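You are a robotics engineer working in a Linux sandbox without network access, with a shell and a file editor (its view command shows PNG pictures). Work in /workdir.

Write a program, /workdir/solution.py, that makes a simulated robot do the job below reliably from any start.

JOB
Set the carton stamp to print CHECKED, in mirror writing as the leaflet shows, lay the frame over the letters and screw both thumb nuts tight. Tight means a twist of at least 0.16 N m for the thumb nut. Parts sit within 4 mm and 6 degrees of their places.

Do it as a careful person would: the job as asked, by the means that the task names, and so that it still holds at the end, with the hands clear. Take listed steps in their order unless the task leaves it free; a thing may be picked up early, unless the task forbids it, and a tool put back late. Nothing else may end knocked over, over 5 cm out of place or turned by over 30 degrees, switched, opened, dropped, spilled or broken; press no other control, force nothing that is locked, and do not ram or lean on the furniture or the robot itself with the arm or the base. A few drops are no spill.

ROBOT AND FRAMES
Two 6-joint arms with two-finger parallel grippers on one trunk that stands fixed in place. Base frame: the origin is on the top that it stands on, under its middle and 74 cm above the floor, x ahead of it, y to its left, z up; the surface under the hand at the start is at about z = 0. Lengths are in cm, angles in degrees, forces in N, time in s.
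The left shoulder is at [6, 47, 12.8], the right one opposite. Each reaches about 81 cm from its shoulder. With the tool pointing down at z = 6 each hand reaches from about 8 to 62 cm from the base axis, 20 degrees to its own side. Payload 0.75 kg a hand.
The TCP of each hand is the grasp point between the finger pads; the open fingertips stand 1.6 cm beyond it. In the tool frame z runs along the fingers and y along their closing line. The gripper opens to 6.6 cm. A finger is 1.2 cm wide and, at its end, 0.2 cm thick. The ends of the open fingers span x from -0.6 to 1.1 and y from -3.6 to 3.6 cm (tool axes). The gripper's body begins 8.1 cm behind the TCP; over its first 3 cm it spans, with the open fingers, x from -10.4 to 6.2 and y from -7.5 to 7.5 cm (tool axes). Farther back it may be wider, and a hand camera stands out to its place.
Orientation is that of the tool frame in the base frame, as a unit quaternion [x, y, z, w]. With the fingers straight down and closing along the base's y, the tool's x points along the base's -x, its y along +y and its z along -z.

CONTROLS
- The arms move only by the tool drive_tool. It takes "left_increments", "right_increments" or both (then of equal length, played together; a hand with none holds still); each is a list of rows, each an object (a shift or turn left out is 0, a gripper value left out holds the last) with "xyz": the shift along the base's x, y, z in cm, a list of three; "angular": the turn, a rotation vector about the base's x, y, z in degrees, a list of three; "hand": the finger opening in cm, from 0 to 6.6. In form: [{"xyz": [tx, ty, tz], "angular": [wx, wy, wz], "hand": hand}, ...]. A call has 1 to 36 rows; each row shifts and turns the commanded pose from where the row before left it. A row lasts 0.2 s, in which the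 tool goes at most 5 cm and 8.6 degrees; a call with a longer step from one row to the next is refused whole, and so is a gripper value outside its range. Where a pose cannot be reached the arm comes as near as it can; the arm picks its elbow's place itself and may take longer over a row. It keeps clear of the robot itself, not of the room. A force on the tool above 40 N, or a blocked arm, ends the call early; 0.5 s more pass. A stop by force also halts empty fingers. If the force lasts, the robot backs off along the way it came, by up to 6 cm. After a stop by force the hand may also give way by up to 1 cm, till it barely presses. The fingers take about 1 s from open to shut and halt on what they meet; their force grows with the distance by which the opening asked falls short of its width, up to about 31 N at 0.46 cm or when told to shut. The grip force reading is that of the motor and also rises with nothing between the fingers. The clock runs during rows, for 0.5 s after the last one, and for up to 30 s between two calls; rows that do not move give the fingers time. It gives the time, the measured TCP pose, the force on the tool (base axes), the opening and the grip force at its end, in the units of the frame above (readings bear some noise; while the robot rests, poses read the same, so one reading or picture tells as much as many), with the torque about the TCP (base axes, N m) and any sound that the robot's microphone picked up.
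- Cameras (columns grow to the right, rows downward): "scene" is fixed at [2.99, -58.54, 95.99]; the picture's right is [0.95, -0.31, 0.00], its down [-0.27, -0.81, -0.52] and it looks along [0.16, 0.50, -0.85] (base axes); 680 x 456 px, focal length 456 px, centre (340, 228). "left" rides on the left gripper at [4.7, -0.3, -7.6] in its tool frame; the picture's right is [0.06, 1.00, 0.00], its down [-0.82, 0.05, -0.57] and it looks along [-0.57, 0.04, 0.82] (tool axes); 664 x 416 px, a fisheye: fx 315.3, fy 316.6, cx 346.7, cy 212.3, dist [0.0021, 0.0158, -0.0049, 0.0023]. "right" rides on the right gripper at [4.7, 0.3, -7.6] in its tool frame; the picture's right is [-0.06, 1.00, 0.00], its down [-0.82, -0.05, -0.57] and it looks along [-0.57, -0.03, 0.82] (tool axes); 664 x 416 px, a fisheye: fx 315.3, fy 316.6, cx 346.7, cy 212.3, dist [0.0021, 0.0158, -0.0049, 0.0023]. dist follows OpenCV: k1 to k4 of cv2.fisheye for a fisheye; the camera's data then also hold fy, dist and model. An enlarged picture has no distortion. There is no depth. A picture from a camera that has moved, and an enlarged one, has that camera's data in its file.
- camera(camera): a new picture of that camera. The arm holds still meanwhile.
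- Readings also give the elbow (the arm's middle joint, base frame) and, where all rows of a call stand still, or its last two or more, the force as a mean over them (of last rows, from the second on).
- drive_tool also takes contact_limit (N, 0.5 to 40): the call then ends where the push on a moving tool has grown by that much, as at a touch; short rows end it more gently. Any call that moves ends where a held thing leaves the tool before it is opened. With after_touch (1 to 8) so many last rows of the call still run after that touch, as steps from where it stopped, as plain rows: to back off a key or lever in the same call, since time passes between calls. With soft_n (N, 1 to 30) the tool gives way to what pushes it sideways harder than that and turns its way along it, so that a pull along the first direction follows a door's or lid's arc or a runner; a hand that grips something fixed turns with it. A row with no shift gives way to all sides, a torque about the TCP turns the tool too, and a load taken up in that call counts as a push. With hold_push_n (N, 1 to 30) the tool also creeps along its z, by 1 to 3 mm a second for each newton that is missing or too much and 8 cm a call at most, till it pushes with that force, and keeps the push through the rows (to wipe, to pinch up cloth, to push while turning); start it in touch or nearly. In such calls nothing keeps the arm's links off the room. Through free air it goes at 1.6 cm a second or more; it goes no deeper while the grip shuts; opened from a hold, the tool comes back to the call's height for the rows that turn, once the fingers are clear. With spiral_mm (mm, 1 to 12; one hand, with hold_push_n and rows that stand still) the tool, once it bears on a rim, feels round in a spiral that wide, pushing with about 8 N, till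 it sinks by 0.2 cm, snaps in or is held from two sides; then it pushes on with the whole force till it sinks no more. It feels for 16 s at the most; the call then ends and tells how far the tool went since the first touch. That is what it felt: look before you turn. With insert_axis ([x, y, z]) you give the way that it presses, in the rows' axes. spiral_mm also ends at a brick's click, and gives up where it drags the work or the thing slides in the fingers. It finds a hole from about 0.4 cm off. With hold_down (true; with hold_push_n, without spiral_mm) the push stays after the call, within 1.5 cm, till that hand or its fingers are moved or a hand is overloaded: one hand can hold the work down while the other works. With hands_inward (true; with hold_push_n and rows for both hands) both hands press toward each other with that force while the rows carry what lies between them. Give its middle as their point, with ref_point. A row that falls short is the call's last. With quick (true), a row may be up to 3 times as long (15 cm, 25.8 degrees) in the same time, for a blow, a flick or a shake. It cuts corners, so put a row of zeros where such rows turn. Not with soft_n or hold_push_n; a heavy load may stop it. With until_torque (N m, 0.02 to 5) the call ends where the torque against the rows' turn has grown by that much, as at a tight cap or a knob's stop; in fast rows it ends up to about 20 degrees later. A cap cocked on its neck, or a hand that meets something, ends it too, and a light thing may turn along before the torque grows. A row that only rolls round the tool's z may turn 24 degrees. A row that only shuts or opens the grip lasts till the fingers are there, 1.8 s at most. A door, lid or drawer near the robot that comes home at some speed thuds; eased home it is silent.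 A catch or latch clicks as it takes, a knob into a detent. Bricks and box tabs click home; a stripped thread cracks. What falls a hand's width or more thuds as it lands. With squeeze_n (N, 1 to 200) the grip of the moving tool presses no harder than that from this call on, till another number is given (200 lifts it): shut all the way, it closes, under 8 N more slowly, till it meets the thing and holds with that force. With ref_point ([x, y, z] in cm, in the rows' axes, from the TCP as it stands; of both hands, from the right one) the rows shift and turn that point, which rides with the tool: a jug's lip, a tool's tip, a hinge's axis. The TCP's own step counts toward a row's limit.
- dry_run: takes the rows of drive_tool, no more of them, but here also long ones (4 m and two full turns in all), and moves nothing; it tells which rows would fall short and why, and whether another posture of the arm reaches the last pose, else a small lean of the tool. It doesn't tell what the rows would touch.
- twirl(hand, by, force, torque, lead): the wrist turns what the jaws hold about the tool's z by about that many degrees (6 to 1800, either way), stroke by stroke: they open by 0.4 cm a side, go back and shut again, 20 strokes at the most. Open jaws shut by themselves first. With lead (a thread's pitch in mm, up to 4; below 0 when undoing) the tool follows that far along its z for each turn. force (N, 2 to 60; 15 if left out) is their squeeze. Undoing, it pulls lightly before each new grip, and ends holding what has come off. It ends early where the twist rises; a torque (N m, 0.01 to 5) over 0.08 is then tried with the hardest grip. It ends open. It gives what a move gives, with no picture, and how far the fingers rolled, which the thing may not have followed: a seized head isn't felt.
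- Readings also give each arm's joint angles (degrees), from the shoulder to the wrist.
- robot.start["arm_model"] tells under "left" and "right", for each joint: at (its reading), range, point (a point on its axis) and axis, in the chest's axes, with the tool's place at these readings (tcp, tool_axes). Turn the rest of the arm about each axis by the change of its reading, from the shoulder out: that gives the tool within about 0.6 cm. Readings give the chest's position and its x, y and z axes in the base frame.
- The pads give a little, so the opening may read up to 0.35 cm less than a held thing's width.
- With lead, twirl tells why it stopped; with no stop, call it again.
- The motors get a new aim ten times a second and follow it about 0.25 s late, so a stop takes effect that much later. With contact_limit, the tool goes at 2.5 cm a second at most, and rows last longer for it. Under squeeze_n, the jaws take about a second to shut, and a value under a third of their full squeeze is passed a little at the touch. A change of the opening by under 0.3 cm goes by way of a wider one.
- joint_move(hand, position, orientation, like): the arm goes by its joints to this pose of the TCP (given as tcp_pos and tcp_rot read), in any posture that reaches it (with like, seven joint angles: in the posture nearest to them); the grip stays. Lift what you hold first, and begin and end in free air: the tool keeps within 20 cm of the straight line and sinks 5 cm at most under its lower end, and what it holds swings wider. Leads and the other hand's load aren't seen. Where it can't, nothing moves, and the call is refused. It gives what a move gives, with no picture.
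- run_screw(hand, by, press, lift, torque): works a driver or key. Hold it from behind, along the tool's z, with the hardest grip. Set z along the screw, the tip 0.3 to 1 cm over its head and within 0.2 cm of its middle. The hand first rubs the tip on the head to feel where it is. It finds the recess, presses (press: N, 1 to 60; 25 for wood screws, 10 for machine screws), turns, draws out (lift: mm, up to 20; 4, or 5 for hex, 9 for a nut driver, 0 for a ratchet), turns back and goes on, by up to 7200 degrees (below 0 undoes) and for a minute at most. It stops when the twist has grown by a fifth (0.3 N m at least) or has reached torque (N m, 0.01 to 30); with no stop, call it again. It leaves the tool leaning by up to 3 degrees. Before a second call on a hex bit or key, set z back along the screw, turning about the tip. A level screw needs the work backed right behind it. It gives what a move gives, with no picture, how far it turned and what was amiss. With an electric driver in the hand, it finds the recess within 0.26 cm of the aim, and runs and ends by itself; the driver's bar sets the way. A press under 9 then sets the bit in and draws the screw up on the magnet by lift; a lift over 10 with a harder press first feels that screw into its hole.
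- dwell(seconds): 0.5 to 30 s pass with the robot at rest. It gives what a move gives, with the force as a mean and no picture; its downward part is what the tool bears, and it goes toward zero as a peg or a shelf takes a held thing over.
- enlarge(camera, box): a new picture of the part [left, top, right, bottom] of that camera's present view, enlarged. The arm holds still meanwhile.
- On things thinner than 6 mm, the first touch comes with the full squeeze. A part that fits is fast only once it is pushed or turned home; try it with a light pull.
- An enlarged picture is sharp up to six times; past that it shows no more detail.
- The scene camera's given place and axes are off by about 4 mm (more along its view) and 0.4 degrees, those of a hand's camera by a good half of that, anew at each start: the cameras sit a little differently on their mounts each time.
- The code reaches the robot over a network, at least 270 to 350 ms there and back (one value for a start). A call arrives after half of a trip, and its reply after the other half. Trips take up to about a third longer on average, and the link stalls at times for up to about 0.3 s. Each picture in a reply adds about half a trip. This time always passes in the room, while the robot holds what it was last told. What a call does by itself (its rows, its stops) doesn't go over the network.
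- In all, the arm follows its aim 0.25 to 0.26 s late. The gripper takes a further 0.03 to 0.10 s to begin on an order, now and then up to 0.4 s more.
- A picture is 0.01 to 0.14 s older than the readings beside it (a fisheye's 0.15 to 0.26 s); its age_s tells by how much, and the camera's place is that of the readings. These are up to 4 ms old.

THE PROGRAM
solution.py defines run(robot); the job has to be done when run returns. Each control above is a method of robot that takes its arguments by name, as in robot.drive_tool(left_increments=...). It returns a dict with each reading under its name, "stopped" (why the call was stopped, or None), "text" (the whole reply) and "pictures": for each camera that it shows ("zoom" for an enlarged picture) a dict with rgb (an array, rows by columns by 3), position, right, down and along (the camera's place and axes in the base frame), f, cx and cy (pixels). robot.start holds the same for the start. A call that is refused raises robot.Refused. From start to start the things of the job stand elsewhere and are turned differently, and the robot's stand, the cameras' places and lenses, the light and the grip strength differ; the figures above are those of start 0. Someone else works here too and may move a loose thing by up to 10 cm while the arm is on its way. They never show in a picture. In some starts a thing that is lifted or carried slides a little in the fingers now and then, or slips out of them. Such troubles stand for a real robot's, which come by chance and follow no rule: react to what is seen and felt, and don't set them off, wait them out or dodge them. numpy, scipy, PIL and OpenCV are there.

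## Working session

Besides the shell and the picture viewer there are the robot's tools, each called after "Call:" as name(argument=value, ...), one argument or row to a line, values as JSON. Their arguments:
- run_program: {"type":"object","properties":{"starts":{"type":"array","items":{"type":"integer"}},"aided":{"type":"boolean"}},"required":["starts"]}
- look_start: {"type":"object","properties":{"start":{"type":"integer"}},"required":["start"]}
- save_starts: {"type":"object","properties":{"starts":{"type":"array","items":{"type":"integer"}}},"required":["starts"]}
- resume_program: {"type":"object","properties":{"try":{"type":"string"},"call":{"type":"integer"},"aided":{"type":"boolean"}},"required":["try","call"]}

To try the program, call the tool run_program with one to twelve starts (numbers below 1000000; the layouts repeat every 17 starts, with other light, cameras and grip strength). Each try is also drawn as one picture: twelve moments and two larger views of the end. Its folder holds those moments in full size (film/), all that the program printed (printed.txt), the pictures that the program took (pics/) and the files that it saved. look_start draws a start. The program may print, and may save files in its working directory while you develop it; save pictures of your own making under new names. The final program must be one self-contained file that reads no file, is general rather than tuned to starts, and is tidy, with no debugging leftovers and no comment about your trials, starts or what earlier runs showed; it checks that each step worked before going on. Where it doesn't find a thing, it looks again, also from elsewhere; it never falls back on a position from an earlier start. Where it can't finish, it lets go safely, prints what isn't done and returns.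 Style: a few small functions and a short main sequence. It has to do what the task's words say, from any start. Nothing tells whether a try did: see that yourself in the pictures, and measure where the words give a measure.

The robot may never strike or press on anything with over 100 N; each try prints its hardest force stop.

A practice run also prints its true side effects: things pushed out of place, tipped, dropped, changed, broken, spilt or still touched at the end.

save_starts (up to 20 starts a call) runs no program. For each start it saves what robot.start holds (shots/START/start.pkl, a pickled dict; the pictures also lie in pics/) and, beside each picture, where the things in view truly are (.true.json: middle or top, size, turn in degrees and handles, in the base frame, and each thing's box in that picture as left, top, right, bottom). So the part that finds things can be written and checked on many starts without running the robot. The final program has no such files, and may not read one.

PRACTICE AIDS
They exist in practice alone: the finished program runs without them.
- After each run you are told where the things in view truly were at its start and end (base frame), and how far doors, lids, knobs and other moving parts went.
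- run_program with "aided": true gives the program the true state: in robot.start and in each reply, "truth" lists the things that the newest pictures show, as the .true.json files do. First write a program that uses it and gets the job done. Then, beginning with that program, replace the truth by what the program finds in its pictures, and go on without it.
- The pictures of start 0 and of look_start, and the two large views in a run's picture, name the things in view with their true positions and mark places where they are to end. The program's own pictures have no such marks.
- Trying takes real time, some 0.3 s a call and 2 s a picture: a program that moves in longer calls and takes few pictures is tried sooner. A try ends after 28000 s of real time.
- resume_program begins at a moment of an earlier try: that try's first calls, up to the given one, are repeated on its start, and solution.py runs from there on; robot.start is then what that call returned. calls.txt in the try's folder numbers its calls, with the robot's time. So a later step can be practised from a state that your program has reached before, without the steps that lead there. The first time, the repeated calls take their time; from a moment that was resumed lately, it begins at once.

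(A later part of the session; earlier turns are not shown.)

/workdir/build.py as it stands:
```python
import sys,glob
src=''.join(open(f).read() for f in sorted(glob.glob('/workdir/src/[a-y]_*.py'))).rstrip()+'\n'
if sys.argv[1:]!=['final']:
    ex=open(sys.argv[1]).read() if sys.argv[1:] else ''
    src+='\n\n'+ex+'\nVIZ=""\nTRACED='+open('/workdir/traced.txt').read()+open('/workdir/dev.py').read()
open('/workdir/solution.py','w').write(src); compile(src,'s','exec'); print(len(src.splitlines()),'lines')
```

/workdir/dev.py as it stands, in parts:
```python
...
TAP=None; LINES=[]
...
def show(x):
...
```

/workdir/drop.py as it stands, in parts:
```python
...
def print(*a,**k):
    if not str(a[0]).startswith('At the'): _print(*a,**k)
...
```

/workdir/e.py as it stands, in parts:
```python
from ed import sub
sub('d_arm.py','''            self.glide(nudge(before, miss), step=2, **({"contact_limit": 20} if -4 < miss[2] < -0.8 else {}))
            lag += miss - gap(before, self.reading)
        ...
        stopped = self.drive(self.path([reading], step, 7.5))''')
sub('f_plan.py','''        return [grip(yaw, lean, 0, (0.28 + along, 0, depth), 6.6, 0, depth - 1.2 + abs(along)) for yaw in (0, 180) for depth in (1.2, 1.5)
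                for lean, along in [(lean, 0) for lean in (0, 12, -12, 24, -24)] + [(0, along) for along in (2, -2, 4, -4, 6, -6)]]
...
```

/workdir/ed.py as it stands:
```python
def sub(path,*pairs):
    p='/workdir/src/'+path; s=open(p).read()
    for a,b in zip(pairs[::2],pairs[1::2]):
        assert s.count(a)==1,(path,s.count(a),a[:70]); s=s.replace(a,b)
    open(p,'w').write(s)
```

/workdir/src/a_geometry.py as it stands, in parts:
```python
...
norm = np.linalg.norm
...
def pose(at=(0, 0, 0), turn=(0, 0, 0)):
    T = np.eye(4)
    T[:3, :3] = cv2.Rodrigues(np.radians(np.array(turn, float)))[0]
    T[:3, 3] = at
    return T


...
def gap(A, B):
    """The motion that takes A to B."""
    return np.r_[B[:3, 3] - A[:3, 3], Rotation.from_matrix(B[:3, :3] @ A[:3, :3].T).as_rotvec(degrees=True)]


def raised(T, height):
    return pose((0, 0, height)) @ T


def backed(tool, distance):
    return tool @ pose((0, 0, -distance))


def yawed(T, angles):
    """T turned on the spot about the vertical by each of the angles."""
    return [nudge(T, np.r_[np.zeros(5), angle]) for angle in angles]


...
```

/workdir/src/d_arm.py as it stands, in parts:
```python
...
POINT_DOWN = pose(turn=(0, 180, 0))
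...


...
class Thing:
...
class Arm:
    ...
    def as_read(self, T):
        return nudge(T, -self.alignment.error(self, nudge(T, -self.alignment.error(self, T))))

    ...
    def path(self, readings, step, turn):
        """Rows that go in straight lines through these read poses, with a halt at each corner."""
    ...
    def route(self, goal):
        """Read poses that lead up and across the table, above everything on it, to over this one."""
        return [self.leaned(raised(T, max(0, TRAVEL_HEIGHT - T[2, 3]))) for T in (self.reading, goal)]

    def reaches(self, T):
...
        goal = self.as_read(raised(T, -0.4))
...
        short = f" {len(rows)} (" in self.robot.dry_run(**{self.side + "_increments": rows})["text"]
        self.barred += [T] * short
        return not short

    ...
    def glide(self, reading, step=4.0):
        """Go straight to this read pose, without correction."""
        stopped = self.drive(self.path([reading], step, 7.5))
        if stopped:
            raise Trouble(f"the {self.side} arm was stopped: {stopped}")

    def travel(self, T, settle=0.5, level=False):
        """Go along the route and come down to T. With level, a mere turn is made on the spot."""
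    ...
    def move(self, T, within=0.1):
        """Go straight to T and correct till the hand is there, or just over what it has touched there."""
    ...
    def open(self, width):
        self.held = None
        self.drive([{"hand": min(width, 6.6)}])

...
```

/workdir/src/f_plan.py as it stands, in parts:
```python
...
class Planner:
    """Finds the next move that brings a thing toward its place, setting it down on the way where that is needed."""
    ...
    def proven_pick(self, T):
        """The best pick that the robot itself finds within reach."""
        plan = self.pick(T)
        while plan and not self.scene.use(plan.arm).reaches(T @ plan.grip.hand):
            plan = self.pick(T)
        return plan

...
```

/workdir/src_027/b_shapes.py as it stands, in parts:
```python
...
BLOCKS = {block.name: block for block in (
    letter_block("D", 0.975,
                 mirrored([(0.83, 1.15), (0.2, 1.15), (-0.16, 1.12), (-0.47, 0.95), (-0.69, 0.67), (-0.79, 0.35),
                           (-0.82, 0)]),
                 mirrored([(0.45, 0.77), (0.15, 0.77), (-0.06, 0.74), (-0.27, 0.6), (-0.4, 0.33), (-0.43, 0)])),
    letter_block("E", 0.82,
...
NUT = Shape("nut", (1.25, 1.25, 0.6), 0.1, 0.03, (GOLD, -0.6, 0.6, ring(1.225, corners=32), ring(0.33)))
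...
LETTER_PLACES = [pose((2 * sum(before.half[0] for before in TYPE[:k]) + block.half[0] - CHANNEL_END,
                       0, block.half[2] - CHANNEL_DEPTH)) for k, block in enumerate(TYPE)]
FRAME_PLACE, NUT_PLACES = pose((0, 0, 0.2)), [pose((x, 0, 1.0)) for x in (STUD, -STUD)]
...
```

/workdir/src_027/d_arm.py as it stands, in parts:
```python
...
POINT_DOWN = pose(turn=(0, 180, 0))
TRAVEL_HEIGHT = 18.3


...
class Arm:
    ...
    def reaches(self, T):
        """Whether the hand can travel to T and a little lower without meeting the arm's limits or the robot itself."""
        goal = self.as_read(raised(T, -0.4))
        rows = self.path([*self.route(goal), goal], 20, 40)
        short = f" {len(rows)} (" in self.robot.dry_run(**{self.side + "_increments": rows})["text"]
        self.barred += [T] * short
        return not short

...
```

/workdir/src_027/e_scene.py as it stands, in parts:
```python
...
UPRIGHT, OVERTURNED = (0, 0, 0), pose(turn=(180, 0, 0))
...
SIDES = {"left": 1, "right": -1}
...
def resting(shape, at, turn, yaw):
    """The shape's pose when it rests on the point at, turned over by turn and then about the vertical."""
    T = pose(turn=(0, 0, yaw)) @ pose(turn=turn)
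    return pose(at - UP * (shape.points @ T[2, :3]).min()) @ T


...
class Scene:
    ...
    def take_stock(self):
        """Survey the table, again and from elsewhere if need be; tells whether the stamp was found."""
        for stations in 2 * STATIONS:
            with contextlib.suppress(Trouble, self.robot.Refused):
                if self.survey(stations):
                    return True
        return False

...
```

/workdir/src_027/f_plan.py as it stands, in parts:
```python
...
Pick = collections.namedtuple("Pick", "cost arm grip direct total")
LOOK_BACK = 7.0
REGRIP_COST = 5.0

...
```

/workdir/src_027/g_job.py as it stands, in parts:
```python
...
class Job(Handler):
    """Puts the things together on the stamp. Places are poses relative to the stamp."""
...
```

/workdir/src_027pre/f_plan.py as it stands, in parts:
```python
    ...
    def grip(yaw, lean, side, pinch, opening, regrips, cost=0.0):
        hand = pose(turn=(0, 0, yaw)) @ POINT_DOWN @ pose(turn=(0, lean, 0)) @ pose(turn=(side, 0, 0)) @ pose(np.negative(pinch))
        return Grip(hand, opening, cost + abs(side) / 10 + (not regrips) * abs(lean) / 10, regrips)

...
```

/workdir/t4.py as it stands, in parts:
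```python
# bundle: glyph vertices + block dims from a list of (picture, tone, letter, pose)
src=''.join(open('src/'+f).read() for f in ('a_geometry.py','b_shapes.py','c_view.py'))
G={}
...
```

```bash
cd /workdir; python3 - <<'E'
from ed import sub
sub('d_arm.py',
'''        """Whether the hand can travel to T and a little lower without meeting the arm's limits or the robot itself."""
        goal = self.as_read(raised(T, -0.4))
        rows = self.path([*self.route(goal), goal], 20, 40)
''','''        """Whether the hand can go in along its axis to just under T, clear of its limits and of the robot itself."""
        goal = self.as_read(raised(T, -0.4))
        lookout = backed(goal, LOOK_BACK)
        rows = self.path([*self.route(lookout), lookout, goal], 20, 40)
''',
'''TRAVEL_HEIGHT = 18.3
''','''TRAVEL_HEIGHT, LOOK_BACK = 18.3, 7.0
''')
sub('f_plan.py','''LOOK_BACK = 7.0
''','','''def backed(tool, distance):
    return tool @ pose((0, 0, -distance))


''','')
sub('a_geometry.py','''def yawed(T, angles):''','''def backed(tool, distance):
    return tool @ pose((0, 0, -distance))


def yawed(T, angles):''')
E
cat > ex7.py <<'E'
def experiment(robot):
    job=Job(robot); job.take_stock()
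    place=NUT_PLACES[0]
    for side,az,r,shape in ((0,111,11.6,NUT),(0,111,12.3,NUT),(0,111,13.2,NUT),(0,125,14.2,NUT),(1,-100,12.3,BLOCKS['E']),(1,-100,13.2,BLOCKS['E']),(1,-60,14.2,BLOCKS['E'])):
        arm=job.arms[side]
        at=arm.shoulder*[1,1,0]+r*np.array([np.cos(np.radians(az)),np.sin(np.radians(az)),0])
        job.loose=[t for t in job.loose if norm(t.at-at)>9]
        thing=Thing(shape,resting(shape,at,UPRIGHT,37))
        n=len(TAP.log)
        plan=Planner(job,thing,place if shape is NUT else LETTER_PLACES[1]).proven_pick(thing.pose)
        msg='%s r%.1f dry runs %d %s'%(shape.name,r,len(TAP.log)-n,show(plan))
        if plan:
            try:
                T=raised(thing.pose@plan.grip.hand,0.3)
                plan.arm.open(plan.grip.opening)
                plan.arm.travel(backed(T,LOOK_BACK),settle=0.8); plan.arm.move(backed(T,2.8),0.15); plan.arm.move(T,0.1)
                msg+=' miss %s'%gap(plan.arm.tool,T)
                plan.arm.glide(raised(plan.arm.reading,4),step=1.5)
                plan.arm.travel(pose((24,30*SIDES[plan.arm.side],26))@POINT_DOWN,settle=0)
                msg+=' back ok'
            except Trouble as e: msg+=' ! %s'%e
        print(msg)
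E
python3 build.py ex7.py
```

```text
1572 lines
```

Call:
run_program(
  starts=[62],
  aided=true,
)

```text
start 62: the program ran to its end; ended at 238 s after 131 calls; force stops 0; side effects: none; picture: runs/029_start62/film.png
truly, at the start (base frame, cm): letter d block middle [45.4, 27.6, 1.3], turned -98.0 degrees; letter e block middle [37.6, 2.5, 1.3], turned -79.0 degrees; letter k block middle [41.8, 46.8, 1.3], turned 117.0 degrees; letter c block middle [45.1, 19.4, 1.3], turned -41.0 degrees; letter e block middle [31.8, 45.4, 1.3], turned 108.0 degrees; letter h block middle [41.6, 13.0, 1.3], turned 18.0 degrees; letter c block middle [14.9, 9.0, 1.3], turned 70.0 degrees; type frame middle [37.4, -31.8, 1.6], turned -60.0 degrees; thumb nut middle [17.4, -38.1, 0.6], turned 98.0 degrees; thumb nut middle [45.2, -16.2, 0.6], turned 176.0 degrees; type tray middle [33.0, 29.5, 0.5], turned -90.0 degrees; letter a block middle [36.3, 21.7, 1.7], turned -92.0 degrees; frame rest middle [37.4, -31.8, 0.7], turned -60.0 degrees; carton stamp middle [30.0, 0.0, 5.8], turned -90.0 degrees
truly, at the end (base frame, cm): letter d block middle [45.4, 27.6, 1.3], turned -98.0 degrees; letter e block middle [37.6, 2.5, 1.3], turned -79.0 degrees; letter k block middle [41.8, 46.8, 1.3], turned 117.0 degrees; letter c block middle [45.1, 19.4, 1.3], turned -41.0 degrees; letter e block middle [31.8, 45.4, 1.3], turned 108.0 degrees; letter h block middle [41.6, 13.0, 1.3], turned 18.0 degrees; letter c block middle [14.9, 9.0, 1.3], turned 70.0 degrees; type frame middle [37.4, -31.8, 1.6], turned -60.0 degrees; thumb nut middle [17.4, -38.1, 0.6], turned 98.0 degrees; thumb nut middle [45.2, -16.2, 0.6], turned 176.0 degrees; type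 tray middle [33.0, 29.5, 0.5], turned -90.0 degrees; letter a block middle [36.3, 21.7, 1.7], turned -92.0 degrees; frame rest middle [37.4, -31.8, 0.7], turned -60.0 degrees; carton stamp middle [30.0, 0.0, 5.8], turned -90.0 degrees
nut r11.6 dry runs 2 Pick(5.76 right hand(0.52 0.91 0.97 y-120.0 t144.0) False) miss [-0.05  0.02 -0.05 -0.01 -0.15  0.26] back ok
nut r12.3 dry runs 1 Pick(5.47 right hand(0.11 0.63 1.14 y-100.0 t155.0) False) miss [ 0.06 -0.03 -0.05  0.15 -0.03 -0.23] back ok
nut r13.2 dry runs 1 Pick(3.71 right hand(0.08 0.43 1.23 y-100.0 t165.0) True) miss [-0.03  0.05  0.02  0.22  0.03  0.02] back ok
nut r14.2 dry runs 1 Pick(1.70 right hand(0.08 0.43 1.23 y-100.0 t165.0) True) miss [ 0.03  0.    0.07 -0.07 -0.22 -0.26] back ok
E r12.3 dry runs 14 Pick(8.86 left hand(-0.32 -0.74 0.99 y-90.0 t128.4) False) miss [ 0.02  0.09 -0.16  0.15 -0.15 -0.3 ] back ok
E r13.2 dry runs 3 Pick(7.68 left hand(-0.00 -0.59 1.14 y-90.0 t140.0) False) miss [ 0.03 -0.01 -0.09 -0.03 -0.28  0.23] back ok
E r14.2 dry runs 10 Pick(7.36 left hand(-0.85 -0.32 0.91 y-0.0 t146.8) False) miss [ 0.   -0.03 -0.04  0.05  0.17  0.02] back ok
calls 131 pics 12 sim 238 real 350 cpu 65 troubles 0
```

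```bash
cd /workdir; cat nutstat.py | head -30; python3 nutstat.py 027 | cut -c1-220; cp -r src src_030; python3 build.py
```

```text
import re,glob,sys,numpy as np
np.set_printoptions(precision=2,suppress=True,linewidth=200)
for f in sorted(sum((glob.glob('runs/%s*/trace.txt'%a) for a in sys.argv[1:]),[])):
    L=open(f).read().split('\n'); nut=False; obs=[]; out=[]
    for i,l in enumerate(L):
        if '> screw_nut' in l: nut=True; obs=[]
        if not nut: continue
        m=re.search(r'sink .*\((.*) y([-\d.]+) t.*F \[(.*)\]',l)
        if m: yaw=float(m[2]); F=m[3]
        m=re.search(r'measure +stamp.*sh([\d.]+)',l)
        if m: sh=m[1]
        m=re.search(r'observe .*\[(.*)\]',l)
        if m:
            obs.append(np.array(m[1].split(),float))
            if len(obs)%4==0:
                a,b=obs[-2],obs[-1]; s=np.sign(b[0])
                out.append('%s %s%d yaw%4.0f sh%s pre %5.2f %5.2f %4.2f end %5.2f %5.2f %4.2f F %s'%(f[5:16],'+' if s>0 else '-',len(obs)//4,yaw,sh,a[0]-9.95*s,a[1],a[2],b[0]-9.95*s,b[1],b[2],F))
    print(*out,sep='\n') if out else None
027_start57 +1 yaw-150 sh0.84 pre -0.12 -0.01 2.45 end -0.08 -0.02 2.17 F 0.9, 1.8, 11.6
027_start57 +2 yaw-150 sh0.84 pre -0.10  0.02 2.61 end -0.10  0.01 2.27 F 1.1, 0.4, 10.5
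027_start57 +3 yaw-150 sh0.83 pre  0.23 -0.08 2.33 end  0.09  0.05 2.26 F 0.1, -0.9, 9.0
027_start57 +4 yaw-149 sh0.83 pre  0.02  0.04 2.61 end -0.01  0.12 2.29 F 1.4, 0.5, 9.4
027_start57 +5 yaw-149 sh0.84 pre -0.10 -0.09 2.45 end -0.08 -0.11 2.30 F -1.0, 1.5, 5.8
027_start57 +6 yaw-149 sh0.84 pre -0.29 -0.04 2.55 end -0.21 -0.07 2.24 F -2.3, 0.0, 8.2
027_start57 +7 yaw-149 sh0.83 pre  0.16  0.07 2.52 end  0.17  0.03 2.26 F -1.4, -1.6, 8.9
027_start57 +8 yaw-149 sh0.64 pre -0.40  0.05 2.45 end -0.34  0.00 1.70 F 0.7, 1.8, 11.5
027_start57 -1 yaw -30 sh0.91 pre -0.04 -0.02 2.59 end  0.05  0.04 1.42 F -2.3, -4.0, 4.7
027_start62 +1 yaw-170 sh0.84 pre  0.05 -0.03 2.57 end -0.04 -0.03 1.50 F -1.5, -1.2, 6.2
027_start62 -1 yaw  90 sh0.93 pre -0.12  0.04 2.55 end  0.02  0.02 1.58 F 1.5, -1.7, 6.3
027_start63 +1 yaw 150 sh0.87 pre  0.09  0.04 2.52 end -0.02 -0.03 1.48 F -1.5, -1.1, 7.8
027_start63 -1 yaw  10 sh0.88 pre -0.01 -0.02 2.60 end  0.04  0.08 1.51 F -1.2, -3.3, 8.2
027_start66 +1 yaw  90 sh0.84 pre -0.01 -0.01 2.46 end -0.10 -0.02 1.52 F -1.4, 1.3, 10.0
027_start66 -1 yaw 170 sh0.88 pre -0.07 -0.15 2.25 end  0.05 -0.00 1.50 F -1.4, -3.3, 10.4
027_start67 +1 yaw -30 sh0.90 pre -0.03  0.00 2.58 end -0.05  0.02 1.56 F -0.1, 0.8, 5.8
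027_start67 -1 yaw 170 sh0.87 pre  0.08  0.02 2.59 end -0.02  0.03 1.55 F 0.6, 1.6, 8.9
027_start68 +1 yaw 150 sh0.91 pre -0.04  0.02 2.49 end -0.03 -0.02 1.54 F 0.0, -0.1, 10.5
027_start68 -1 yaw -51 sh0.89 pre  0.01  0.00 2.61 end -0.03  0.08 1.62 F 0.4, 0.1, 7.6
027_start69 +1 yaw 150 sh0.82 pre  0.09 -0.11 2.32 end -0.03  0.13 1.86 F 1.9, -0.2, 10.6
027_start69 +2 yaw 150 sh0.88 pre -0.17  0.07 2.54 end -0.03 -0.06 1.42 F -2.1, -1.6, 7.5
027_start69 -1 yaw  10 sh0.75 pre  0.00 -0.05 2.48 end -0.01 -0.05 1.63 F -2.5, -2.7, 6.5
027_start70 +1 yaw  90 sh0.85 pre -0.09 -0.04 2.49 end  0.02 -0.01 1.54 F -0.3, -1.2, 4.7
027_start70 -1 yaw  10 sh0.88 pre  0.05 -0.00 2.58 end  0.02 -0.01 1.67 F -1.6, -1.8, 6.6
027_start71 +1 yaw  11 sh0.90 pre  0.01  0.09 2.42 end -0.03  0.02 1.53 F -1.0, -2.3, 11.8
027_start72 +1 yaw 110 sh0.83 pre -0.04 -0.02 2.51 end  0.08  0.01 1.49 F -3.2, -8.9, 10.4
027_start72 -1 yaw  50 sh0.86 pre  0.04 -0.01 2.50 end  0.00  0.07 1.66 F -1.6, -6.4, 5.0
1550 lines
```

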